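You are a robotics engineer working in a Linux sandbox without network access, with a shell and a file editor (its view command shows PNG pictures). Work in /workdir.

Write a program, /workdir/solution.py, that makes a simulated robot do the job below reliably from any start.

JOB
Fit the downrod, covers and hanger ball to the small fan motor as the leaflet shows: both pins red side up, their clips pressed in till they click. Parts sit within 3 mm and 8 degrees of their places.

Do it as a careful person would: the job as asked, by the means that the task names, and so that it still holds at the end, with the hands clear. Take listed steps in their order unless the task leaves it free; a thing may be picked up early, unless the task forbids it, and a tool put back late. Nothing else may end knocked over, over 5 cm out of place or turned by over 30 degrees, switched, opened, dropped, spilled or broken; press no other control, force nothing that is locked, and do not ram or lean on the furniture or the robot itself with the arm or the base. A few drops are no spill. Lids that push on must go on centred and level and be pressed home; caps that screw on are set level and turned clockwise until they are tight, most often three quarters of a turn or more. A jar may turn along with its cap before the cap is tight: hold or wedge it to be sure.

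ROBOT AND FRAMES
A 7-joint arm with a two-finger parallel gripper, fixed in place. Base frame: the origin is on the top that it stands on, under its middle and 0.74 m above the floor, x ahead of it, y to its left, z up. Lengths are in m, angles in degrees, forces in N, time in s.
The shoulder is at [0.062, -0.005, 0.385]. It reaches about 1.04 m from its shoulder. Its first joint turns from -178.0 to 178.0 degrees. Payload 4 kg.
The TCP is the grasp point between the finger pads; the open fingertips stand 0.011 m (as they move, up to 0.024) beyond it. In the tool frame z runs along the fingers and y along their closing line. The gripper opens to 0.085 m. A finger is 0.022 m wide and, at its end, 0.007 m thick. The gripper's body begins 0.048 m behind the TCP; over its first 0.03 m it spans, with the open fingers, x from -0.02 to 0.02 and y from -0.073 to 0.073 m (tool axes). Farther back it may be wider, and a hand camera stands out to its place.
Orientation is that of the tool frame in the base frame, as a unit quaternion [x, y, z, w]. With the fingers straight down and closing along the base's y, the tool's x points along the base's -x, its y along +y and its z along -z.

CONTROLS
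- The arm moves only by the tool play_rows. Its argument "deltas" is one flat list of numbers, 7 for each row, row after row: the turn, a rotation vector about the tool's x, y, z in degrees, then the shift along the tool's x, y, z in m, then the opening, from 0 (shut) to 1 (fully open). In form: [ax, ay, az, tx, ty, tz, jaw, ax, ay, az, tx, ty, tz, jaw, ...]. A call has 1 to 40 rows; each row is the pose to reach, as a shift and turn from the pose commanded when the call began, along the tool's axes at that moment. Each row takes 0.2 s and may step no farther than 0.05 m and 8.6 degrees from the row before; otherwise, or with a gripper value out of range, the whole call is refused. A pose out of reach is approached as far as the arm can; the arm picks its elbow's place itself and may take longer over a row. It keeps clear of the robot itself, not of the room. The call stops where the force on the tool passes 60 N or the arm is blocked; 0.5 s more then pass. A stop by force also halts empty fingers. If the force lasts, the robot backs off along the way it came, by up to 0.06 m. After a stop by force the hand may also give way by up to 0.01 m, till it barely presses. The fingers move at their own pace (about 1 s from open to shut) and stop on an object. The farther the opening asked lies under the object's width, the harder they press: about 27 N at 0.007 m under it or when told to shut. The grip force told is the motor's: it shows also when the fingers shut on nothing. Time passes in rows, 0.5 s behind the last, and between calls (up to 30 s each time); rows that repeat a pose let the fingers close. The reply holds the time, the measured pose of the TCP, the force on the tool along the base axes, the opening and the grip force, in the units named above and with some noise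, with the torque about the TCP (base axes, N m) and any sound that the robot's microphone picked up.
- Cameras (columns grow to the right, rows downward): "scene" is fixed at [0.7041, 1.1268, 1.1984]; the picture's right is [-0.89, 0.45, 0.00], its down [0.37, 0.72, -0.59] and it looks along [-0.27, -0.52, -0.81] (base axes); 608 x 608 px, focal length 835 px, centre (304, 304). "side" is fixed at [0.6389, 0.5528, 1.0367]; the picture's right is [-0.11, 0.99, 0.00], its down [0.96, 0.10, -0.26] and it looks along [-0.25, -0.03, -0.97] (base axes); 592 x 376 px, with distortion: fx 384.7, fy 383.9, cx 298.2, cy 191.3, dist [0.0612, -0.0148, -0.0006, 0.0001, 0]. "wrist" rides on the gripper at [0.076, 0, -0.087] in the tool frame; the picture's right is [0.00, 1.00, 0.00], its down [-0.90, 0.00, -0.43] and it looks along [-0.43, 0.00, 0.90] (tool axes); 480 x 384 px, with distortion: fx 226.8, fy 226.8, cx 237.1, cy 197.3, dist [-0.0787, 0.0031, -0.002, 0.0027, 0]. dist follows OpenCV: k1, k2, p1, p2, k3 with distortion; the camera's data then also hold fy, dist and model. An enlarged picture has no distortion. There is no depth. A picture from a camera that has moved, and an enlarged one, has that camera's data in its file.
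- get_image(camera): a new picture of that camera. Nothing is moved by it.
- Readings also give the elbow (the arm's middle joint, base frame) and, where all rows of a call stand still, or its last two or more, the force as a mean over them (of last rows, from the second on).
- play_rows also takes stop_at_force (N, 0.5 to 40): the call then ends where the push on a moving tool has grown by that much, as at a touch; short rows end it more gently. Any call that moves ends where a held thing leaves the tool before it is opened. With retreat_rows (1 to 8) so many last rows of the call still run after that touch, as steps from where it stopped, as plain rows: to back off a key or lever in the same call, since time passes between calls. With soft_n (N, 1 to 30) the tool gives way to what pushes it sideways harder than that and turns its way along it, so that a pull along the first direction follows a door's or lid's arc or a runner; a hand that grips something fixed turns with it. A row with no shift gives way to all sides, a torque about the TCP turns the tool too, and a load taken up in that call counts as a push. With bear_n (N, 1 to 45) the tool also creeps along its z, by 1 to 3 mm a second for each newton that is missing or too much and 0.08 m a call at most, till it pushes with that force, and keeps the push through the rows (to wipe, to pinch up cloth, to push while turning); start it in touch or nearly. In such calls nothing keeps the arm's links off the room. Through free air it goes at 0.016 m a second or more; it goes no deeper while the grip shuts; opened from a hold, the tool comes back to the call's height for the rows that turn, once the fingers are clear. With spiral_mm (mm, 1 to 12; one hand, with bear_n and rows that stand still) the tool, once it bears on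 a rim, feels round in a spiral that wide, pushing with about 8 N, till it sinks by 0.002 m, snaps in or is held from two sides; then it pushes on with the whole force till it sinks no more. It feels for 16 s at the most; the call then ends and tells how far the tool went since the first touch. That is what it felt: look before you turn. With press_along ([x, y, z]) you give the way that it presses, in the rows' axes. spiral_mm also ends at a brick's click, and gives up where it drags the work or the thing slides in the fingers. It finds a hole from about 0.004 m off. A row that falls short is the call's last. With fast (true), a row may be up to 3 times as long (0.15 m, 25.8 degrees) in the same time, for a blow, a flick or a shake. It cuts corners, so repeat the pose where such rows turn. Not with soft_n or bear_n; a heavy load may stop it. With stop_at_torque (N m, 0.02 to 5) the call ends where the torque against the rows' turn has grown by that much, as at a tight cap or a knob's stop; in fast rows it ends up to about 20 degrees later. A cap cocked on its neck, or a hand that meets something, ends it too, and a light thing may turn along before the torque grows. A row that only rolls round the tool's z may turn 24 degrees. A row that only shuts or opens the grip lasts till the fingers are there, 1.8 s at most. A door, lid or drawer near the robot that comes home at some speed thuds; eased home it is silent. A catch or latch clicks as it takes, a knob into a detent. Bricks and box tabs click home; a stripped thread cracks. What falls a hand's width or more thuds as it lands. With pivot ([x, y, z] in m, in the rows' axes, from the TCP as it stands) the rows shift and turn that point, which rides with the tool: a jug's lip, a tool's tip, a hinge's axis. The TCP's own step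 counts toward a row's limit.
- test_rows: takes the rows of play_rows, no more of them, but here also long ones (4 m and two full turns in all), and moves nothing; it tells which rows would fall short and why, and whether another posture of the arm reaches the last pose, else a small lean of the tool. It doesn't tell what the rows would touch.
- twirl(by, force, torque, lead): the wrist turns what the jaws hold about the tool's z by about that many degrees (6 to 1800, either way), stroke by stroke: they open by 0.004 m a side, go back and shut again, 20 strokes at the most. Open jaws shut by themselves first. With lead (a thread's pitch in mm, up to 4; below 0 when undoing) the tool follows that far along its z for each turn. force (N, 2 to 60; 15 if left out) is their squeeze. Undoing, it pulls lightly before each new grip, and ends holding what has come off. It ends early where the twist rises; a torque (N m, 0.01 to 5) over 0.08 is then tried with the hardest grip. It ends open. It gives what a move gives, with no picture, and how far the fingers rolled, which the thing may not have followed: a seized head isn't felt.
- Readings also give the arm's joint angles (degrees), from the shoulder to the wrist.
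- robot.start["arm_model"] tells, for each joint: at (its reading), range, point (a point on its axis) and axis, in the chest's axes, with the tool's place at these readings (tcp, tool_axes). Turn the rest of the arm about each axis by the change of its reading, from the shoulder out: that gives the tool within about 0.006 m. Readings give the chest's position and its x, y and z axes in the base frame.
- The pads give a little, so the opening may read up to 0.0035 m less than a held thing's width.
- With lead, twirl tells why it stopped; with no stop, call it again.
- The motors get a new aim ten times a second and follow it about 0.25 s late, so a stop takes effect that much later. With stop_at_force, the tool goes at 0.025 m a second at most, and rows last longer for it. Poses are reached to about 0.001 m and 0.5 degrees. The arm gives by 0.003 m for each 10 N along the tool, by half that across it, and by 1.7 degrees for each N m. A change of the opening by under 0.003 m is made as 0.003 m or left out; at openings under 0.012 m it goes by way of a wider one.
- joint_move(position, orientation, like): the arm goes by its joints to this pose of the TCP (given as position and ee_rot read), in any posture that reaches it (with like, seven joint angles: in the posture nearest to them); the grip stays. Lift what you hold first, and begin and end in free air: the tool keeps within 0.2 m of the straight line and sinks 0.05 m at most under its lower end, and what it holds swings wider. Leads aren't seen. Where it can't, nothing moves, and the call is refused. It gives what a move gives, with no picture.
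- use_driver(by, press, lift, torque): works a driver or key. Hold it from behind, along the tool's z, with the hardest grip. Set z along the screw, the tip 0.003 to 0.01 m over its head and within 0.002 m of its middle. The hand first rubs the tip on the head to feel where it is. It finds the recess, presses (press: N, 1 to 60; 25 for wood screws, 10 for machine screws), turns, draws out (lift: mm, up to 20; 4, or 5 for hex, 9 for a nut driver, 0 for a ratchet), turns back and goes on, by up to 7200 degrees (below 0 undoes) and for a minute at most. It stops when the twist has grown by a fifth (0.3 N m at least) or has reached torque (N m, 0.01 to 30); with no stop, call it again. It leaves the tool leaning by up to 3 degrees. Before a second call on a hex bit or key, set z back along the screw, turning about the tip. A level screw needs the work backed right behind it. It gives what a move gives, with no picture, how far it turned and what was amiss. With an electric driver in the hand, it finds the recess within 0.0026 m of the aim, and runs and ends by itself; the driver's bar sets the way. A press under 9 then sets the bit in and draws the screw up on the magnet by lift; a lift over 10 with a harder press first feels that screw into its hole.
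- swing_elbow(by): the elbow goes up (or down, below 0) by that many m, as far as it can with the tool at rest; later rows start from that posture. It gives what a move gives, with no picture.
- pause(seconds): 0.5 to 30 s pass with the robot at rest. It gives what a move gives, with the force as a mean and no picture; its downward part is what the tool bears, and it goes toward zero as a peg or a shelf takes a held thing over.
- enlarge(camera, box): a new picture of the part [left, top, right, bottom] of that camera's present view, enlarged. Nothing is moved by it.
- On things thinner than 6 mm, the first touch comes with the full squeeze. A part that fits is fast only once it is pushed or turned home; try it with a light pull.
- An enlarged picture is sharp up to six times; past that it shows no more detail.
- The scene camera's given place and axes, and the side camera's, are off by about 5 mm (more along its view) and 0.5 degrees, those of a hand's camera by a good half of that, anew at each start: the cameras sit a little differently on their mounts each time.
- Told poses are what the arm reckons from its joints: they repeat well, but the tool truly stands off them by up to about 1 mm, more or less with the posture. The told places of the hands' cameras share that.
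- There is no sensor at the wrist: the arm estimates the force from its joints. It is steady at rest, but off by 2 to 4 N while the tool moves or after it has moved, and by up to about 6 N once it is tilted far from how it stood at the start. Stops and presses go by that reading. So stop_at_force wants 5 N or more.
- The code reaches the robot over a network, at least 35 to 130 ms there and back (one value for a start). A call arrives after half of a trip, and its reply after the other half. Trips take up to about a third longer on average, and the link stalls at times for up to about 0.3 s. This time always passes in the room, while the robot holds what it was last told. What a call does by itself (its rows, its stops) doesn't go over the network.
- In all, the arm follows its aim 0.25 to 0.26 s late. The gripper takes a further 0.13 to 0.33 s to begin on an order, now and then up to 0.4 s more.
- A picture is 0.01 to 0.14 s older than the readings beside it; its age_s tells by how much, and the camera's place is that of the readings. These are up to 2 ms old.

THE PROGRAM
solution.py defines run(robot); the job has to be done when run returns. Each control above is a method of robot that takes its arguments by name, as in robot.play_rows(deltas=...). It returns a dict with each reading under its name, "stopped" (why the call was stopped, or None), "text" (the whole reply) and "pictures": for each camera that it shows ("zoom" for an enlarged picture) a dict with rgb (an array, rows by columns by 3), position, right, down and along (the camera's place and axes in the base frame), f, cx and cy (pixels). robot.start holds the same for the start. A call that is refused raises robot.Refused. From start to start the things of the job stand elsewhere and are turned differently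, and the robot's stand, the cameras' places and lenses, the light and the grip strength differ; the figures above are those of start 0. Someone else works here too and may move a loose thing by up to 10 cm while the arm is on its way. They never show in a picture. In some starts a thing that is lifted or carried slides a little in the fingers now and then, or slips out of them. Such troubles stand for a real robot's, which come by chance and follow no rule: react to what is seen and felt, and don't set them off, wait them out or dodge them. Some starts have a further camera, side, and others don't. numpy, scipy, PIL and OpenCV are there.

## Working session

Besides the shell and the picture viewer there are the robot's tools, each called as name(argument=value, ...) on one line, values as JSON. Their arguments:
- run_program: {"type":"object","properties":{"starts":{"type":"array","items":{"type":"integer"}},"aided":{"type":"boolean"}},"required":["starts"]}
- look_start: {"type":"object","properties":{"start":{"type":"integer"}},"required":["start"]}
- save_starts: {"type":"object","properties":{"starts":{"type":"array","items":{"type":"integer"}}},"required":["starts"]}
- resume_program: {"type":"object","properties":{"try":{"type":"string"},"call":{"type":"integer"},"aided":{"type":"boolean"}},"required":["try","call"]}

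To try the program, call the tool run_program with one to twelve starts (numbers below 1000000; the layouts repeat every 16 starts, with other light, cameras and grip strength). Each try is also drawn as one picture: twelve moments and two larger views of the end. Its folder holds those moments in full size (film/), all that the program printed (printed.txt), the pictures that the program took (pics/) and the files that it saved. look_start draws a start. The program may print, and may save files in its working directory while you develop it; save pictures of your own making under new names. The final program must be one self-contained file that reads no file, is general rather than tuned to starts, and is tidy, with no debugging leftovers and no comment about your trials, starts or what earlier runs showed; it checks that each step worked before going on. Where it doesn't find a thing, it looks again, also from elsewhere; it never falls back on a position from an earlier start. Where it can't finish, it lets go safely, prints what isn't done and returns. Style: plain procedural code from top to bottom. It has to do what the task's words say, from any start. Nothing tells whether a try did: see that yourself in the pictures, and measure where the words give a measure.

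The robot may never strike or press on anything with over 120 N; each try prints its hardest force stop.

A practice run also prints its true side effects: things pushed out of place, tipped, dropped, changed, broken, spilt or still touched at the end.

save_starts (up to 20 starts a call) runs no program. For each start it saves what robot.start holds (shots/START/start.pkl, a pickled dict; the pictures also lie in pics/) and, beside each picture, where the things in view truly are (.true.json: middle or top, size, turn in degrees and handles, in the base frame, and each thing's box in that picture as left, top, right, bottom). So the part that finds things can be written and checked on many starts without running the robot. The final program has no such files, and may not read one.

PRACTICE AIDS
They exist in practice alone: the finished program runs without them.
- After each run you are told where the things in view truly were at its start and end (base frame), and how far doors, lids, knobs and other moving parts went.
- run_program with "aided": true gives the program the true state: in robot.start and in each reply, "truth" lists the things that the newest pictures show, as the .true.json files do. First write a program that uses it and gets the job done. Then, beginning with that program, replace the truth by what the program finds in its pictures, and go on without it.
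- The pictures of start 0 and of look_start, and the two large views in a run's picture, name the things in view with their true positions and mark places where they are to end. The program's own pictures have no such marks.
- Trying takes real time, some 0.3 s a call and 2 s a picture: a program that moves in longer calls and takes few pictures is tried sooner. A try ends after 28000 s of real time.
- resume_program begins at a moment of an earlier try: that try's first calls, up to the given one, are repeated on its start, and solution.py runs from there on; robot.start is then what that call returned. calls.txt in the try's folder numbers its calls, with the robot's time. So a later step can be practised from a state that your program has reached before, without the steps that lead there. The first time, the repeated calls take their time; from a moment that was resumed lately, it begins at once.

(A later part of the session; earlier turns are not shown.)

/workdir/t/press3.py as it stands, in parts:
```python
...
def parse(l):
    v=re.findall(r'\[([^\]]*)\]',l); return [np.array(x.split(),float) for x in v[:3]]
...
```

resume_program(try="040_start295", call=513, aided=true)

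```text
start 295: the program ran to its end; ended at 797 s after 8 calls; force stops 0; side effects: none; picture: runs/043_start295/film.png
truly, at the start (base frame, m): short downrod middle [0.217, 0.615, 0.085], turned 115.0 degrees; cross pin middle [0.278, 0.588, 0.014], turned -106.0 degrees; coupling cover middle [0.47, 0.771, 0.051], turned 128.0 degrees; trim ring middle [0.481, 0.341, 0.012], turned -15.0 degrees; white canopy middle [0.318, 0.097, 0.035], turned -140.0 degrees; hanger ball middle [0.227, 0.715, 0.035], turned 60.0 degrees; cross pin middle [0.369, 0.649, 0.014], turned -32.0 degrees; spring clip middle [0.394, 0.236, 0.034], turned 90.0 degrees; spring clip middle [0.394, 0.296, 0.034], turned 90.0 degrees
truly, at the end (base frame, m): short downrod middle [0.282, 0.44, 0.167], turned 90.0 degrees; coupling cover middle [0.282, 0.439, 0.126], turned 130.0 degrees; trim ring middle [0.283, 0.439, 0.149], turned 16.0 degrees; white canopy middle [0.283, 0.439, 0.181], turned 12.0 degrees; hanger ball middle [0.283, 0.44, 0.22], turned 92.0 degrees; cross pin middle [0.369, 0.649, 0.014], turned -32.0 degrees; spring clip middle [0.394, 0.236, 0.034], turned 90.0 degrees; small fan motor middle [0.282, 0.44, 0.066], turned 90.0 degrees; green kit board middle [0.312, 0.44, 0.017], turned 90.0 degrees; downrod leaflet middle [0.006, 0.464, 0.133], turned 85.0 degrees
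before None 0.0308
50 50.4 None
after None
```

```bash
cd /workdir && ./build.sh && diff -rq src src_041; cat src/c_vision.py src/f_kit.py; python3 - <<'EOF'
import ast,re
s=open('/workdir/solution.py').read(); t=ast.parse(s)
names=[n.name for n in t.body if isinstance(n,(ast.FunctionDef,ast.ClassDef))]+[x.id for n in t.body if isinstance(n,ast.Assign) for tt in n.targets for x in ast.walk(tt) if isinstance(x,ast.Name)]
print('unused:',[n for n in names if len(re.findall(r'\b%s\b'%n,s))<2], 'dups:',{n for n in names if names.count(n)>1})
print('file/debug words:',re.findall(r'open\(|pickle|truth|TODO|import os|import time',s), 'prints:',s.count('print('))
EOF
```

```text
# ---------------------------------------------------------------- fitting outlines to pictures

def doubt(body, spread, axes=np.eye(4)):
    """Takes the body's pose as known but for this spread along and about the axes, which are given in its own frame."""
    R, p = axes[:3, :3], axes[:3, 3]
    motions = np.block([[R, np.radians(np.cross(p, R.T)).T], [np.zeros((3, 3)), R]]) * spread
    body.update(prior=body["T"].copy(), trust=inverse(motions @ motions.T))
    if body["shape"] and body["shape"].get("plain"):
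        body["trust"][5, 5] += 100   # nothing shows how it is turned about its axis
    return body


def estimate(T, spread, shape=None, held=False):
    """A pose that fitting may improve. That of a held thing is given in the tool frame."""
    return doubt(dict(T=T.copy(), shape=shape, held=held), spread)


def rely_on(body, slack):
    """Takes the last fit as what is known of the pose from now on, with some slack."""
    body.update(prior=body["T"].copy(), trust=inverse(body["scatter"] + np.diag(np.square(slack))))


def camera_pose(picture):
    T = shift(1000 * np.asarray(picture["position"]))
    axes = np.column_stack([picture["right"], picture["down"], picture["along"]])
    T[:3, :3] = Rotation.from_matrix(axes).as_matrix()
    return T


def make_view(picture, camera):
    """An undistorted picture with all that is needed to project into it."""
    f, cx, cy = picture["f"], picture["cx"] - 0.5, picture["cy"] - 0.5
    rgb = np.ascontiguousarray(picture["rgb"], np.uint8)
    if picture.get("dist") is not None:
        lens = np.array([[f, 0, cx], [0, picture.get("fy", f), cy], [0, 0, 1]])
        rgb = cv2.undistort(rgb, lens, np.asarray(picture["dist"], float), None,
                            np.array([[f, 0, cx], [0, f, cy], [0, 0, 1]]))
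    soft = cv2.GaussianBlur(np.sqrt(rgb.astype(np.float32) + 8), (0, 0), 0.8)
    gx, gy = (cv2.Scharr(soft, -1, i, 1 - i) / 32 for i in (1, 0))
    told, drift = camera_pose(picture), rig["drift"].copy()
    drift[:3, 3] *= 1.5 / max(np.linalg.norm(drift[:3, 3]), 1.5)   # the arm's reckoning is never farther off
    return dict(camera=camera, rgb=rgb, gx=gx, gy=gy, f=f, centre=np.array([cx, cy]), told=told,
                grain=max(0.03, 2.5 * float(np.percentile(np.linalg.norm(gx, axis=2), 40))),
                lens=rig["lens"][camera], drift=estimate(drift, [0.7] * 3 + [0.1] * 3), links=links(rig["joints"], 14),
                tool=told @ inverse(rig["mount"]) if camera == "wrist" else rig["tool"].copy(), width=rig["width"])


def true_tool(view):
    """Where the tool stood; the drift is what the arm's own reckoning is off by."""
    return view["tool"] @ view["drift"]["T"]


def eye_pose(view):
    return (true_tool(view) @ rig["mount"] if view["camera"] == "wrist" else view["told"]) @ view["lens"]["T"]


def project(view, points):
    local = carry(inverse(eye_pose(view)), points)
    return view["f"] * local[..., :2] / np.maximum(local[..., 2:], 1.0) + view["centre"]


def on_plane(view, pixels, height):
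    """Where the rays through these pixels meet a level plane."""
    eye = eye_pose(view)
    flat = (np.asarray(pixels, float) - view["centre"]) / view["f"]
    rays = flat @ eye[:3, :2].T + eye[:3, 2]
    return eye[:3, 3] + rays * (height - eye[2, 3]) / np.minimum(rays[..., 2:], -1e-3)


def in_picture(view, pixels, border=2):
    rows, columns = view["rgb"].shape[:2]
    return np.all((pixels >= border) & (pixels <= np.array([columns, rows]) - 1 - border), axis=-1)


def sample(image, pixels):
    """Bilinear samples at a two-dimensional array of pixels."""
    return cv2.remap(image, pixels.astype(np.float32), None, cv2.INTER_LINEAR)


def placed(body, view):
    return true_tool(view) @ body["T"] if body["held"] else body["T"]


def hidden(points, eye, shape, T):
    """Which points a shape standing at T hides from the eye."""
    back = inverse(T)
    points = carry(back, points)
    sight = carry(back, eye) - points
    rays = unit(sight)
    middle, radius = shape["bound"]
    nearest = np.sum((middle - points) * rays, axis=1)
    half = np.sqrt(np.maximum(radius ** 2 + nearest ** 2 - np.sum((middle - points) ** 2, axis=1), 0))
    first, last = np.maximum(nearest - half, 0.5), np.minimum(nearest + half, np.linalg.norm(sight, axis=1) - 25)
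    meets = np.flatnonzero((half > 0) & (last > first))
    steps = first[meets, None] + (last - first)[meets, None] * np.linspace(0, 1, 70) ** 1.3
    covered = np.zeros(len(points), bool)
    covered[meets] = shape["solid"](points[meets, None] + steps[..., None] * rays[meets, None]).any(axis=1)
    return covered


def in_sight(view, points, bodies):
    """The indices of the points that lie in the picture and that neither the robot nor these bodies hide."""
    eye = eye_pose(view)[:3, 3]
    seen = np.flatnonzero(in_picture(view, project(view, points)))
    if view["camera"] == "scene":
        off_ray = np.cross(unit(points[seen] - eye)[:, None], view["links"] - eye)
        nearer = np.linalg.norm(view["links"] - eye, axis=1) < np.linalg.norm(points[seen] - eye, axis=1)[:, None]
        seen = seen[~np.any(nearer & (np.linalg.norm(off_ray, axis=2) < 50), axis=1)]
        seen = seen[~hidden(points[seen], eye, STAND, np.eye(4))]
    hand = hand_shape(view["width"] if view["width"] > 3 else -2)   # nothing is made out through a mere slit
    for shape, pose in [(b["shape"], placed(b, view)) for b in bodies] + [(hand, true_tool(view))]:
        seen = seen[~hidden(points[seen], eye, shape, pose)]
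    return seen


def outline(view, body, others=()):
    """Points and tangents, in the body's frame, of the edges that the view should show."""
    T = placed(body, view)
    points, tangents = edges_from(body["shape"], carry(inverse(T), eye_pose(view)[:3, 3]))
    seen = in_sight(view, carry(T, points), [body] + [other for other in others if other is not body])
    return points[seen], tangents[seen]


def pixels_and_normals(view, body, points, tangents):
    T = placed(body, view)
    pixels = project(view, carry(T, points))
    along = unit(project(view, carry(T, points + 0.1 * tangents)) - pixels)
    return pixels, along[:, ::-1] * [1, -1]


def pixels_per_mm(view, body):
    return view["f"] / np.linalg.norm(carry(placed(body, view), body["shape"]["bound"][0]) - eye_pose(view)[:3, 3])


def sides(view, body):
    """How many pixels beside the outline its edges lie: a wire has two."""
    half = WIRE / 2 * pixels_per_mm(view, body)
    return (-half, half) if "wire" in body["shape"] else (0.0,)


def edge_strength(view, pixels, normals, offsets):
    """Contrast across the outline, at these offsets along each normal, in units of the picture's grain."""
    total = 0
    for aside in (-1.2, 0, 1.2):
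        spots = (pixels + aside * normals[:, ::-1] * [-1, 1])[:, None] + offsets[:, None] * normals[:, None]
        total = total + sample(view["gx"], spots) * normals[:, :1, None] + sample(view["gy"], spots) * normals[:, 1:, None]
    return np.linalg.norm(total, axis=2) / (3 * view["grain"])


def nearest_edges(view, body, pixels, normals, reach):
    """For each outline point the offset of the likeliest edge within reach, and how clear it is (0 to 1)."""
    offsets, halves = np.arange(-np.ceil(reach) - 1, np.ceil(reach) + 2), sides(view, body)
    strength = np.prod([edge_strength(view, pixels, normals, offsets + h) for h in halves], axis=0) ** (1 / len(halves))
    before, here, after = strength[:, :-2], strength[:, 1:-1], strength[:, 2:]
    clear = np.where((here >= before) & (here > after), here ** 2 / (here ** 2 + 2.5), 0)
    best = np.argmax(clear * here ** 0.3 * np.exp(-(offsets[1:-1] / reach) ** 2), axis=1)
    a, b, c, clear = (v[np.arange(len(best)), best] for v in (before, here, after, clear))
    return offsets[1:-1][best] + np.clip((c - a) / np.maximum(4 * b - 2 * a - 2 * c, 1e-6), -0.5, 0.5), clear


def support(view, body, others=(), reach=1.6):
    """The share of the body's outline in sight that lies on edges of the picture, and the share that is in sight."""
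    points, tangents = outline(view, body, others)
    if len(points) < 12:
        return 0.0, 0.0
    offsets, clear = nearest_edges(view, body, *pixels_and_normals(view, body, points, tangents), reach)
    return float(np.mean(clear * (np.abs(offsets) <= reach))), min(1.0, len(points) / len(body["shape"]["lines"]))


def edge_maps(view):
    """For twelve directions, how clearly an edge crosses each near every pixel."""
    if "maps" not in view:
        xx, xy, yy = (np.sum(view[a] * view[b], axis=2) for a, b in (("gx", "gx"), ("gx", "gy"), ("gy", "gy")))
        energy = xx + yy
        sharp = energy / (energy + 0.6 * cv2.dilate(energy, np.ones((3, 3))) + 5 * view["grain"] ** 2) / (energy + 1e-9)
        view["maps"] = []
        for a in np.arange(12) * np.pi / 12:
            c, s = float(np.cos(a)), float(np.sin(a))
            along = c * c * xx + 2 * c * s * xy + s * s * yy
            response = 1.6 * sharp * along * (along / (energy + 1e-9)) ** 4
            view["maps"].append(cv2.GaussianBlur(cv2.dilate(response, np.ones((2, 2))), (0, 0), 1.0))
    return view["maps"]


def colour_maps(view):
    """How well every pixel matches each of the parts' colours."""
    if "colours" not in view:
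        r, g, b = np.moveaxis(cv2.GaussianBlur(view["rgb"].astype(np.float32) + 4, (0, 0), 0.8), -1, 0)

        def between(value, none, full):
            return np.clip((value - none) / (full - none), 0, 1)

        grey = between(g / b, 1.48, 1.34) * between(r / g, 0.8, 0.9) * between(r / g, 1.25, 1.15)
        black = between(g, 150, 105) * between(g - r, 12, 6) * between(r - b, 40, 25)
        view["colours"] = dict(grey=grey, other=1 - grey, white=grey * between(g, 60, 110), black=black,
                               red=between(r / g, 1.25, 1.7) * between((g - b) / np.maximum(r - b, 1), 0.46, 0.34),
                               brass=between(g / b, 1.6, 2.1) * between(r / g, 0.95, 1.05))
    return view["colours"]


def patches(part, T, eye):
    """The colours and points by which a part standing at T is known from the eye."""
    sight = unit(carry(inverse(T), eye))
    return [(colour, carry(T, points)) for colour, points, facing in PAINT[part] if facing is None or sight @ facing > 0.3]


def slide(maps, pixels, reach):
    """The mean of each map at its pixel, for every shift of the pixels by up to reach."""
    side = 2 * reach + 1
    total = np.zeros((side, side), np.float32)
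    for image, (u, v) in zip(maps, (np.floor(pixels + 1).astype(int) - reach).tolist()):
        window = image[max(v, 0):max(v + side, 0), max(u, 0):max(u + side, 0)]
        if window.size:
            total[max(-v, 0):max(-v, 0) + window.shape[0], max(-u, 0):max(-u, 0) + window.shape[1]] += window
    return total / max(len(pixels), 1)


def shift_scores(view, body, pixels, normals, reach):
    """How well an outline lies on the edges when shifted by each step up to reach pixels."""
    maps = [edge_maps(view)[k] for k in np.round(np.arctan2(normals[:, 1], normals[:, 0]) / np.pi * 12).astype(int) % 12]
    return np.mean([slide(maps, pixels + half * normals, reach) for half in sides(view, body)], axis=0)


def best_shift(view, body, pixels, normals, reach):
    reach = int(np.ceil(reach))
    score = shift_scores(view, body, pixels, normals, reach)
    steps = np.arange(-reach, reach + 1) / reach
    row, column = np.unravel_index(np.argmax(score * (1 - 0.1 * (steps ** 2 + steps[:, None] ** 2))), score.shape)
    return np.array([column - reach, row - reach], float)


def solve(matches, unknowns, tolerance):
    """Moves the unknown poses so that the matched outline points fall on their edges."""
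    where = {id(u): slice(6 * i, 6 * i + 6) for i, u in enumerate(unknowns)}
    for _ in range(3):
        errors = [inverse(u["prior"]) @ u["T"] for u in unknowns]
        H = block_diag(*[u["trust"] for u in unknowns])
        g = H @ np.concatenate([np.r_[E[:3, 3], turn_vector(E)] for E in errors])
        for view, body, points, normals, targets, clear in matches:
            T = inverse(eye_pose(view)) @ placed(body, view)
            local = carry(T, points)
            flat = local[:, :2] / local[:, 2:]
            miss = np.sum((view["f"] * flat + view["centre"] - targets) * normals, axis=1)
            pull = view["f"] / local[:, 2:] * np.c_[normals, -np.sum(flat * normals, axis=1)]
            J = np.zeros((len(points), len(g)))
            to_tool = inverse(true_tool(view)) @ eye_pose(view)
            drifts = int(body["held"]) - int(view["camera"] == "wrist")
            for u, way, at in ((body, pull @ T[:3, :3], points), (view["lens"], -pull, local),
                               (view["drift"], drifts * pull @ to_tool[:3, :3].T, carry(to_tool, local))):
                if id(u) in where:
                    J[:, where[id(u)]] = np.c_[way, np.radians(np.cross(at, way))]
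            noise = 0.3 ** 2 + (0.1 * pixels_per_mm(view, body)) ** 2
            weight = clear / (1 + (miss / tolerance) ** 2) ** 2 * 16 / (len(points) + 40) / noise
            H += J.T @ (J * weight[:, None])
            g += J.T @ (miss * weight)
        scatter = inverse(H)
        step = -scatter @ g
        for u in unknowns:
            part = where[id(u)]
            u.update(T=u["T"] @ shift(step[part][:3]) @ turn(step[part][3:]), scatter=scatter[part, part])


def fit(pairs, unknowns, search=0.0, others=(), reaches=(9, 6, 4, 2.5, 2)):
    """Fits the unknowns to pairs of a view and a body, after a coarse search over so many mm.

    Returns each pair's support and share in sight."""
    for step, reach in enumerate(([None] if search else []) + list(reaches)):
        if step % 2 == 0 or search and step == 1:
            outlines = [(view, body, *outline(view, body, others)) for view, body in pairs]
        matches = []
        for view, body, points, tangents in outlines:
            if len(points) >= 12:
                pixels, normals = pixels_and_normals(view, body, points, tangents)
                if reach is None:
                    jump, clear = best_shift(view, body, pixels, normals, search * pixels_per_mm(view, body)), 0.5
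                else:
                    offsets, clear = nearest_edges(view, body, pixels, normals, reach)
                    jump = offsets[:, None] * normals
                matches.append((view, body, points, normals, pixels + jump, clear))
        solve(matches, unknowns, 0.7 * (reach or 1e3))
    return np.array([support(view, body, others) for view, body in pairs])


# ---------------------------------------------------------------- finding the kit

def kit_from_colour(views):
    """The pose at which the green board, with the motor standing on it, best matches the views."""
    pitch, axis = 6.0, np.arange(-1250.0, 1251.0, 6.0)
    x, y = np.meshgrid(axis, axis)
    layers = []
    for height in (BOARD_TOP, 45.0):
        green = np.zeros(x.shape, np.float32)
        for view in views:
            pixels = project(view, np.dstack([x, y, np.full(x.shape, height)]))
            r, g, b = np.moveaxis(sample(view["rgb"], pixels).astype(np.float32) + 3, -1, 0)
            green += np.where((g > 1.12 * r) & (g > 1.18 * b), 1.0, -0.3) * in_picture(view, pixels) * (r + g + b > 15)
        layers.append(np.clip(green, -0.3, 1))
    u, v = np.meshgrid(*[np.arange(-75, 76) * pitch] * 2)
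    motor = cv2.filter2D(layers[1], -1, -2 * (np.hypot(u, v) < 98).astype(np.float32))
    best = (-np.inf, None)
    for yaw in range(0, 360, 3):
        outside = SHAPES["board"]["distance"](carry(turn(Z, -yaw), np.dstack([u, v, np.full(u.shape, BOARD_TOP)])))
        pattern = np.where(outside <= 0, np.hypot(u, v) > 150, -1.5 * (outside < 40)).astype(np.float32)
        _, score, _, (column, row) = cv2.minMaxLoc(cv2.filter2D(layers[0], -1, pattern) + motor)
        if score > best[0]:
            best = score, shift(axis[column], axis[row], 0) @ turn(Z, yaw)
    return best[1]


def place_kit(T):
    for name in ("motor", "board", "holders"):
        things[name] = estimate(T, [4, 4, 0.3, 0.03, 0.03, 0.5], SHAPES[name])


def outward(point):
    """The azimuth that points away from the robot."""
    return heading(point - rig["arm"]["points"][0])


def over(x, y):
    """Brings the wrist camera high over a point of the kit frame, with the fingers out of the way."""
    point = carry(kit(), [x, y, BOARD_TOP])
    look_from(point - 115 * turn(Z, outward(point))[:3, 0], outward(point), -10, 460)


def find_kit():
    """Finds the board and the motor on it; where the guess is not borne out, looks from further places."""
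    views = [snapshot("scene"), snapshot("wrist")]
    for azimuth in (0, 50, -50, 100, -100):
        place_kit(kit_from_colour(views))
        board = doubt(things["board"], [30, 30, 0.3, 0.03, 0.03, 4])
        with suppress(Trouble):
            over(0, -30)
            views.append(snapshot("wrist"))
            if fit([(views[-1], board)], [board, rig["lens"]["wrist"]], 40, [things["motor"]])[0, 0] > 0.5:
                return place_kit(board["T"])
        things.clear()
        travel(turn(Z, azimuth) @ shift(480, 0, 420) @ hand_turn(0, -20))
        views.append(snapshot("wrist"))
    raise Trouble("the kit was not found")


def calibrate():
    """Measures how both cameras really sit, on the coupling and on the fingers."""
    motor, lens = things["motor"], rig["lens"]
    coupling, pairs = carry(kit(), [0, 0, 105]), []
    set_jaws(50)
    for azimuth in (-80, 0, 80):
        T = shift(coupling + [0, 0, 80]) @ hand_turn(outward(coupling) + azimuth)
        glide(T) if pairs else travel(T)
        pairs.append((close_up("wrist", coupling, 90), motor))
    unknowns = [motor, lens["wrist"]] + [view["drift"] for view, _ in pairs]
    fit(pairs, unknowns, 15)
    for opening in (50, 14):
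        set_jaws(opening)
        view = close_up("wrist", carry(rig["tool"], [6, 0, 0]), max(45, opening + 25))
        pairs.append((view, estimate(np.eye(4), [1] * 6, fingers_shape(view["width"]), held=True)))
    found = fit(pairs, unknowns, 2)
    if found[:, 0].min() < 0.6:
        raise Trouble("the motor's coupling was not recognised")
    place_kit(motor["T"])
    set_jaws(FULL_OPENING)


def calibrate_scene_camera():
    """Measures how the scene camera really stands, on the board and the coupling."""
    lens, motor = rig["lens"]["scene"], things["motor"]
    pairs = [(snapshot("scene"), things["board"])]
    fit(pairs, [lens], 30, [motor])
    pairs.append((close_up("scene", carry(kit(), [0, 0, 105]), 90), motor))
    fit(pairs, [lens], 8, [motor])
    rely_on(lens, [0.7, 0.7, 1.5, 0.02, 0.02, 0.1])


unused: ['run'] dups: set()
file/debug words: [] prints: 3
```

```bash
cd /workdir && cat src/b_shapes.py; sed -n 30,94p src/b_shapes2.py; sed -n 1,165p src/g_find.py
```

```text
# ---------------------------------------------------------------- shapes

def stroke(corners, pitch=1.0):
    """Points with tangents (rows of six) along a line through the corners."""
    corners, rows = np.asarray(corners, float), []
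    for a, b in zip(corners, corners[1:]):
        count = max(1, round(np.linalg.norm(b - a) / pitch))
        rows += [np.r_[a + (b - a) * (k + 0.5) / count, unit(b - a)] for k in range(count)]
    return np.array(rows)


def circle(radius, z, count=48):
    a = np.linspace(0, 2 * np.pi, count, endpoint=False)
    return np.c_[radius * np.cos(a), radius * np.sin(a), np.full(count, z), -np.sin(a), np.cos(a), np.zeros(count)]


def rectangle(x0, x1, y0, y1, z, pitch=1.0):
    return stroke([(x0, y0, z), (x1, y0, z), (x1, y1, z), (x0, y1, z), (x0, y0, z)], pitch)


def moved(T, rows):
    return np.c_[carry(T, rows[:, :3]), rows[:, 3:] @ T[:3, :3].T]


def both_sides(rows):
    return np.vstack([rows, moved(turn(Z, 180), rows)])


def cross_hole(wall, radius, z):
    """The rims of a hole along x through a tube about z."""
    a = np.linspace(0, 2 * np.pi, 25)
    y = radius * np.cos(a)
    return both_sides(stroke(np.c_[np.sqrt(wall ** 2 - y ** 2), y, z + radius * np.sin(a)], 9))


def box_distance(points, middle, half):
    over = np.abs(points - middle) - half
    return np.linalg.norm(np.maximum(over, 0), axis=-1) + np.minimum(over.max(axis=-1), 0)


def turned_shape(profile, rims, flanks, marks=(), pitch=2.0):
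    """A part that is round about z.

    profile: its section as (radius, z) corners, anticlockwise; rims: the corners that show as circles;
    flanks: the sides, by their first corner, that show as silhouettes; marks: further edges."""
    profile = np.asarray(profile, float)
    radius, low, high = profile[:, 0].max(), profile[:, 1].min(), profile[:, 1].max()
    section = np.zeros((int(5 * (high - low)) + 21, int(5 * radius) + 11), np.uint8)
    cv2.fillPoly(section, [np.round(5 * (profile - [0, low - 2])).astype(np.int32)], 1)
    field = (cv2.distanceTransform(1 - section, cv2.DIST_L2, 5) - cv2.distanceTransform(section, cv2.DIST_L2, 5)) / 5

    def distance(points):
        r, z = np.hypot(points[..., 0], points[..., 1]), points[..., 2]
        r_in, z_in = np.minimum(r, radius + 1.8), np.clip(z, low - 1.8, high + 1.8)
        return field[(5 * (z_in - low + 2) + 0.5).astype(int), (5 * r_in + 0.5).astype(int)] + np.hypot(r - r_in, z - z_in)

    flat = np.c_[profile, np.zeros(len(profile))]
    return dict(lines=np.vstack([circle(*profile[k], int(36 + profile[k, 0])) for k in rims] + list(marks)),
                flanks=np.vstack([stroke(flat[k:k + 2], pitch) for k in flanks]), axis=np.eye(4), plain=not marks,
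                distance=distance, solid=lambda points: distance(points) < -0.45,
                skin=np.vstack([circle(r, z, 12)[:, :3] for r, z in np.r_[profile, stroke(flat, 15)[:, :2]]]),
                bound=(np.array([0, 0, (low + high) / 2]), np.hypot(radius, (high - low) / 2)))


def block_shape(blocks, lines=np.zeros((0, 6)), pitch=7.0):
    """A part made of blocks, each (x0, x1, y0, y1, z0, z1), with the edges that show."""
    spans = np.sort(np.asarray(blocks, float).reshape(-1, 3, 2), axis=2)
    skin = []
    for span in spans:
        grid = np.stack(np.meshgrid(*[np.linspace(a, b, int((b - a) / pitch) + 2) for a, b in span]), -1).reshape(-1, 3)
        skin.append(grid[np.any((grid == span[:, 0]) | (grid == span[:, 1]), axis=1)])
    low, high = spans[:, :, 0].min(axis=0), spans[:, :, 1].max(axis=0)

    def solid(points):
        inside, (x, y, z) = np.zeros(points.shape[:-1], bool), np.moveaxis(points, -1, 0)
        for (x0, x1), (y0, y1), (z0, z1) in spans + [0.45, -0.45]:
            inside |= (x > x0) & (x < x1) & (y > y0) & (y < y1) & (z > z0) & (z < z1)
        return inside

    def distance(points):
        return np.min([box_distance(points, span.mean(axis=1), np.ptp(span, axis=1) / 2) for span in spans], axis=0)

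    return dict(lines=lines, solid=solid, distance=distance, skin=np.vstack(skin),
                bound=((low + high) / 2, np.linalg.norm(high - low) / 2))


def edges_from(shape, eye):
    """Points and tangents of a shape's edges and of its silhouette as seen from the eye."""
    rows = [shape["lines"]]
    if "flanks" in shape:
        e = carry(inverse(shape["axis"]), eye)
        r, z, _, dr, dz, _ = shape["flanks"].T
        cosine = (r + dr / dz * (e[2] - z)) / max(np.hypot(e[0], e[1]), 1e-6)
        r, z, dr, dz, cosine = (v[np.abs(cosine) < 0.97] for v in (r, z, dr, dz, cosine))
        for side in (-1, 1):
            a = np.arctan2(e[1], e[0]) + side * np.arccos(cosine)
            points = np.c_[r * np.cos(a), r * np.sin(a), z]
            normals = np.c_[dz * np.cos(a), dz * np.sin(a), -dr]
            rows.append(moved(shape["axis"], np.c_[points, unit(np.cross(normals, e - points))]))
    rows = np.vstack(rows)
    return rows[:, :3], rows[:, 3:]


def fingertip(width):
    """How far the fingertips stand beyond the TCP at this opening."""
    return float(np.sqrt(57.15 ** 2 - (width / 2 - 5.7) ** 2) - 32.4)


def hand_shape(width):
    width = round(2 * width) / 2
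    if ("hand", width) not in rig:
        half, tip = width / 2, fingertip(width)
        blocks = [(-20, 20, -42, 42, -85, -48), (-39, 39, -39, 39, -190, -82), (-60, -37, -15, 15, -120, -79),
                  (62, 98, -14, 14, -116, -80), (39, 62, -8, 8, -128, -100), (39, 77, -46, 46, -180, -135)]
        for s in (-1, 1):
            blocks += [(-11, 11, s * half, s * (half + 6.6), tip - 37.5, tip),
                       (-7, 7, s * (half + 6), s * (half + 13.3), tip - 44, tip - 5.5),
                       (-13, 13, s * (half + 2), s * (half + 31), tip - 56, tip - 43)]
            for k in (0.2, 0.5, 0.8):
                inner, outer, z = np.array([half + 4, half + 33, tip - 54]) * (1 - k) + k * np.array([7, 57 + 0.4 * half, -66])
                blocks += [(-19.5, 19.5, s * inner, s * (inner + 20), z - 9, z + 5),
                           (-11, 11, s * inner, s * outer, z - 9, z + 5)]
        shape = block_shape(blocks, pitch=9.0)
        tips = [stroke([(-x, half + y, tip - z), (x, half + y, tip - z)], 2) for x, y, z in ((11, 6.6, 0), (7, 13.3, 5.5))]
        rig["hand", width] = dict(shape, skin=np.vstack([shape["skin"], both_sides(np.vstack(tips))[:, :3]]))
    return rig["hand", width]


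def fingers_shape(width):
    """The edges of the fingers that the wrist camera sees."""
    half, tip, lines = width / 2 + 0.1, fingertip(width), []
    for s in (-1, 1):
        inner, outer = s * (half + 1.6), s * (half + 6.65)
        lines += [stroke([(x, y, tip - 36.5), (x, y, tip - 4)]) for x, y in ((11, inner), (11, outer), (-11, s * half))]
        lines += [stroke([(x, inner, z), (x, outer, z)], 0.3)[2:-2] for x, z in ((11, tip - 37.45), (10.1, tip - 0.9))]
        lines.append(stroke([(6.8, s * (half + 13.7), tip - 30), (6.8, s * (half + 13.7), tip - 12)]))
        lines.append(stroke([(6.8, s * (half + 8), tip - 5.65), (6.8, s * (half + 10.5), tip - 5.65)], 0.3))
    return dict(hand_shape(width), lines=np.vstack(lines))



def cover_shape():
    return turned_shape([(41, 0), (43.2, 0), (41.2, 8), (40.2, 18), (39.2, 35), (37.2, 52), (32.7, 62), (18, 62), (18, 79.5),
                         (13.55, 88), (11.6, 88), (11.6, 62), (14, 58), (30, 58), (35, 35)],
                        rims=(1, 6, 9, 10), flanks=(1, 2, 3, 4, 5, 7, 8))


def ring_shape():
    return turned_shape([(20.5, 0), (29, 0), (29, 10), (20.5, 10), (18.7, 8), (18.7, 2)],
                        rims=(0, 1, 2, 3, 4, 5), flanks=(1,), pitch=1.0)


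def canopy_shape():
    return turned_shape([(19, 0), (27.05, 0), (27.05, 13), (39.5, 20), (51, 30), (56.4, 41), (60.15, 52), (58.7, 52), (53, 41),
                         (47, 31.5), (37, 22.5), (26, 15), (24, 3), (19, 2)], rims=(1, 6, 13), flanks=(1, 2, 3, 4, 5))


def ball_shape():
    return turned_shape([(11.2, 0), (16.7, 0), (21, 8), (23.1, 18.8), (16, 18.8), (16, 50.2), (15, 51.2), (6.9, 51.2),
                         (6.9, 48), (11.2, 48)], rims=(3, 6, 7), flanks=(1, 2, 4), pitch=1.2,
                        marks=[both_sides(rectangle(8.1, 14.3, -1.6, 1.6, 51.4, 0.5)), cross_hole(16, 3.3, BALL_HOLE)])


def pin_shape():
    """Origin where the shank leaves the head; the shank runs along -x and the red face looks along z."""
    shank = turned_shape([(0, -PIN_LENGTH), (1.3, -PIN_LENGTH), (3, -39.4), (3, 0), (0, 0)], rims=(1,), flanks=(1, 2), pitch=0.8)
    axis, a = turn(Y, 90), np.linspace(0, 2 * np.pi, 25)
    hole = stroke(np.c_[1.62 * np.cos(a) - PIN_HOLE, 1.62 * np.sin(a), np.sqrt(9 - (1.62 * np.sin(a)) ** 2)], 9)
    head = block_shape([(0, 11, -6, 6, -7, 7)], pitch=6)
    corners = np.array([(x, y, z) for x in (0.27, 10.7) for y in (-5.75, 5.75) for z in (-6.75, 6.75)])
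    edges = [stroke([corners[i], corners[i + k]], 0.8)[1:-1] for k in (1, 2, 4) for i in range(8) if not i & k]
    lines = [moved(axis, shank["lines"][::3]), hole, moved(turn(X, 180), hole), *edges,
             rectangle(0.78, 10.2, -5.25, 5.25, 7.1, 0.6)]
    return dict(lines=np.vstack(lines), flanks=shank["flanks"], axis=axis, bound=(np.array([-16.0, 0, 0]), 29.0),
                solid=lambda points: head["solid"](points) | shank["solid"](points @ axis[:3, :3]),
                distance=lambda points: np.minimum(head["distance"](points), shank["distance"](points @ axis[:3, :3])),
                skin=np.vstack([head["skin"], carry(axis, shank["skin"][::3])]))


def clip_shape():
    """Origin at the tip of the straight leg; the loop stands along z and bulges along y."""
    course = [(0, 0), (0, 24.3), (-1.2, 27.5), (-3, 30.2), (-3.4, 33.8), (-2.8, 37.5), (0, 39.8), (3.6, 40.6), (6.9, 39.5),
              (9.4, 37), (9.8, 34), (8.8, 29.3), (6.9, 24), (1.8, 14.4), (2.2, 12.8), (4.5, 10), (4.2, 6.5), (7.2, 0)]
    wire = stroke([(0, y, z) for y, z in course], 0.6)
    return dict(block_shape([(-0.7, 0.7, -4, 10.5, 0, 41.3)], wire), wire=True, solid=lambda points: points[..., 0] > np.inf)


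SHAPES = dict(motor=motor_shape(), board=board_shape(), holders=holders_shape(), rod=rod_shape(), cover=cover_shape(),
              ring=ring_shape(), canopy=canopy_shape(), ball=ball_shape(), pin=pin_shape(), clip=clip_shape())
STAND = block_shape([(-85, 140, -140, 240, 0, 115), (-90, -5, 135, 220, 100, 1200)], pitch=500)   # the robot's plate and pole

# Colours, points that have them, and the way that these must face to be seen, if any.
PAINT = dict(
    rod=[("white", circle(5, z, 4)[:, :3], None) for z in (50, 120)],
    cover=[("white", circle(26, 45, 10)[:, :3], None)],
    ring=[("brass", circle(24, 6, 10)[:, :3], None)],
    canopy=[("white", circle(44, 26, 10)[:, :3], None)],
    ball=[("black", circle(14, 25, 10)[:, :3], None), ("red", np.array([(x, 0, 51.4) for x in (-12, -10, 10, 12)]), Z)],
    clip=[],
    pin=[("grey", np.outer(range(-32, -2, 6), X), None),
         ("other", carry(shift(-20, 0, 0) @ turn(Y, 90), circle(11, 0, 10)[:, :3]), None),
         *(("grey" if roll else "red", carry(turn(X, roll), circle(2, 6.5, 4)[:, :3] + 5.5 * X), turn(X, roll)[:3, 2])
           for roll in (0, 90, 180, 270))])


# ---------------------------------------------------------------- measuring parts

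SEEN = 0.55   # the agreement from which a part counts as seen


def tool_now():
    return rig["tool"] @ rig["drift"]


def pose_of(name):
    return tool_now() @ things[name]["T"] if things[name]["held"] else things[name]["T"]


def middle_of(name):
    return carry(pose_of(name), things[name]["shape"]["bound"][0])


def bystanders(but=None):
    """What may stand between a camera and a part."""
    return [thing for name, thing in things.items() if name != but and not thing.get("lost")]


def share_in_sight(view, name):
    return len(outline(view, things[name], bystanders())[0]) / len(things[name]["shape"]["lines"])


def both_cameras(point, size):
    wrist, scene = close_up("wrist", point, size), close_up("scene", point, size)
    scene["drift"] = wrist["drift"]
    return [wrist, scene]


def frame_size(shape):
    return 2.3 * shape["bound"][1] + 20


def doubt_resting(body, spread):
    """Doubts a pose along and about the base's axes through the middle of the part."""
    return doubt(body, spread, inverse(body["T"]) @ shift(carry(body["T"], body["shape"]["bound"][0])))


def agreement(found):
    """The share of an outline that lies on edges, over several views, each counted by how much of it it shows.

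    A view that agrees counts for more than one that doesn't, since something unknown may stand in that one's way."""
    weights = np.minimum(found[:, 1], 0.3) * (0.3 + found[:, 0])
    return float(found[:, 0] @ weights / max(weights.sum(), 0.15))


def best_fit(views, bodies, free, others, searches, enough=0.75):
    """Fits the free bodies, the drift and the scene camera to pairs of views, searching wider while a body sits badly.

    Changes nothing; returns the first body's agreement, and each unknown with its fitted pose."""
    unknowns = [*free, views[1]["lens"], *(view["drift"] for view in views[::2])]
    start, best = [u["T"] for u in unknowns], None
    for search in searches:
        found = fit([(view, body) for body in bodies for view in views], unknowns, search, others)
        quality = [agreement(rows) for rows in found.reshape(len(bodies), len(views), 2)]
        if best is None or sum(quality) > sum(best[0]) + 0.03:
            best = quality, [(u, u["T"]) for u in unknowns]
        for u, T in zip(unknowns, start):
            u["T"] = T
        if min(best[0]) > enough:
            break
    return best[0][0], best[1]


def observe(views, free, fixed=()):
    """Refits the free things to the views, and the arm's drift by the fixed ones.

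    Returns the agreement of the first of the free things; if that one is not seen, nothing is changed."""
    bodies = [things[name] for name in (*free, *fixed)]
    quality, fitted = best_fit(views, bodies, bodies[:len(free)], bystanders(), (0, 4, 12))
    if quality > SEEN:
        for unknown, T in fitted:
            unknown["T"] = T
        rig["drift"] = views[0]["drift"]["T"]
    return quality


def match(view, part, body, points, tangents, reach):
    """Slides an outline and the part's colours over the picture by up to reach mm. Returns the best score and its shift."""
    steps = int(reach * pixels_per_mm(view, body))
    scores = shift_scores(view, body, *pixels_and_normals(view, body, points, tangents), steps)
    colours = patches(part, placed(body, view), eye_pose(view)[:3, 3])
    for colour, probes in colours:
        weight = 0.35 if colour == "other" else 0.6
        scores *= 1 - weight + weight * slide([colour_maps(view)[colour]] * len(probes), project(view, probes), steps)
    _, score, _, jump = cv2.minMaxLoc(scores)
    telling = part != "pin" or any(colour == "red" for colour, _ in colours)
    return score * (1.0 if telling else 0.75), np.subtract(jump, steps)


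def tint(views, part, body, others):
    """How well the colours at a part's place match its own, in the views that show them."""
    matches = {}
    for view in views:
        for colour, probes in patches(part, placed(body, view), eye_pose(view)[:3, 3]):
            probes = probes[in_sight(view, probes, others)]
            if len(probes):
                matches.setdefault(colour, []).append(sample(colour_maps(view)[colour], project(view, probes)[None]).mean())
    return float(np.mean([np.mean(values) for values in matches.values()] or [1.0]))


def redness(views, pin):
    """How red the place of a pin's red face is, in the view that shows it best, if only as a sliver."""
    probes = np.array([circle(2, z, 4)[:, :3] + 5.5 * X for z in (6.8, 7.2, 7.6)])
    facing = [view for view in views if unit(carry(inverse(placed(pin, view)), eye_pose(view)[:3, 3]))[2] > 0.03]
    return max((sample(colour_maps(view)["red"], project(view, carry(placed(pin, view), probes))).mean(axis=1).max()
                for view in facing), default=0.0)


def likeliest(views, name, guesses, resting=False):
    """Fits the most promising of these guesses at a part. Returns the best one's agreement, its likeness and itself.

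    The likeness goes by the colours and, for a part that rests on the floor, by whether it touches that."""
    part, others, rated = kind(name), bystanders(name), []

    def promise(body):
        outlines = [(view, *outline(view, body, others)) for view in views]
        return sum(match(view, part, body, points[::2], tangents[::2], 4)[0]
                   for view, points, tangents in outlines if len(points) > 24)

    for body in sorted(guesses, key=promise, reverse=True)[:5]:
        quality, fitted = best_fit(views, [body], [body], others, (0, 5), enough=0.9)
        body["T"] = fitted[0][1]
        flipped = dict(body, T=body["T"] @ turn(X, 180))
        if part == "pin" and redness(views, flipped) > max(0.3, redness(views, body)):
            body = flipped
        afloat = np.clip(abs(floor_distance(part, body["T"])) - 2, 0, 4) if resting else 0
        rated.append((quality, (0.4 + 0.6 * tint(views, part, body, others)) * (1 - 0.06 * afloat), body))
    return max(rated, key=lambda rating: rating[0] * rating[1])


# ---------------------------------------------------------------- finding the parts

def attitudes(part, fallen):
    """For each way that a part may rest, its poses turned about the vertical."""
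    found = []
    for rest in rests(part)[:None if fallen else 1]:
        upright, large = abs(rest[2, 2]) > 0.999, SHAPES[part]["bound"][1] > 50
        step = 360 if upright and part not in ("ball", "clip") else 5 if large else 12
        rolls = (0, 90, 180, 270) if part == "pin" and rest[2, 2] > 0.9 else (0,)
        yaws = range(0, 180 if upright and part != "clip" else 360, step)
        found.append([turn(Z, yaw) @ rest @ turn(X, roll) for yaw in yaws for roll in rolls])
    return found


def scan(view, part, spots, poses, reach):
    """Slides the part in each pose over the picture, up to reach mm from each spot. Returns pairs of score and pose."""
    shape, eye, found = SHAPES[part], eye_pose(view)[:3, 3], []
    for spot, pose in product(spots, poses):
        body = dict(T=shift(spot) @ pose, shape=shape, held=False)
        points, tangents = edges_from(shape, carry(inverse(body["T"]), eye))
        chosen = np.linspace(0, len(points) - 1, 130).astype(int)
        chosen = chosen[~hidden(carry(body["T"], points[chosen]), eye, shape, body["T"])]
        score, jump = match(view, part, body, points[chosen], tangents[chosen], reach)
        middle = carry(body["T"], shape["bound"][0])
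        found.append((score, shift(on_plane(view, project(view, middle) + jump, middle[2]) - middle) @ body["T"]))
    return found


def best_first(found, least):
    return [T for score, T in sorted(found, key=lambda pair: -pair[0]) if score > least]
```

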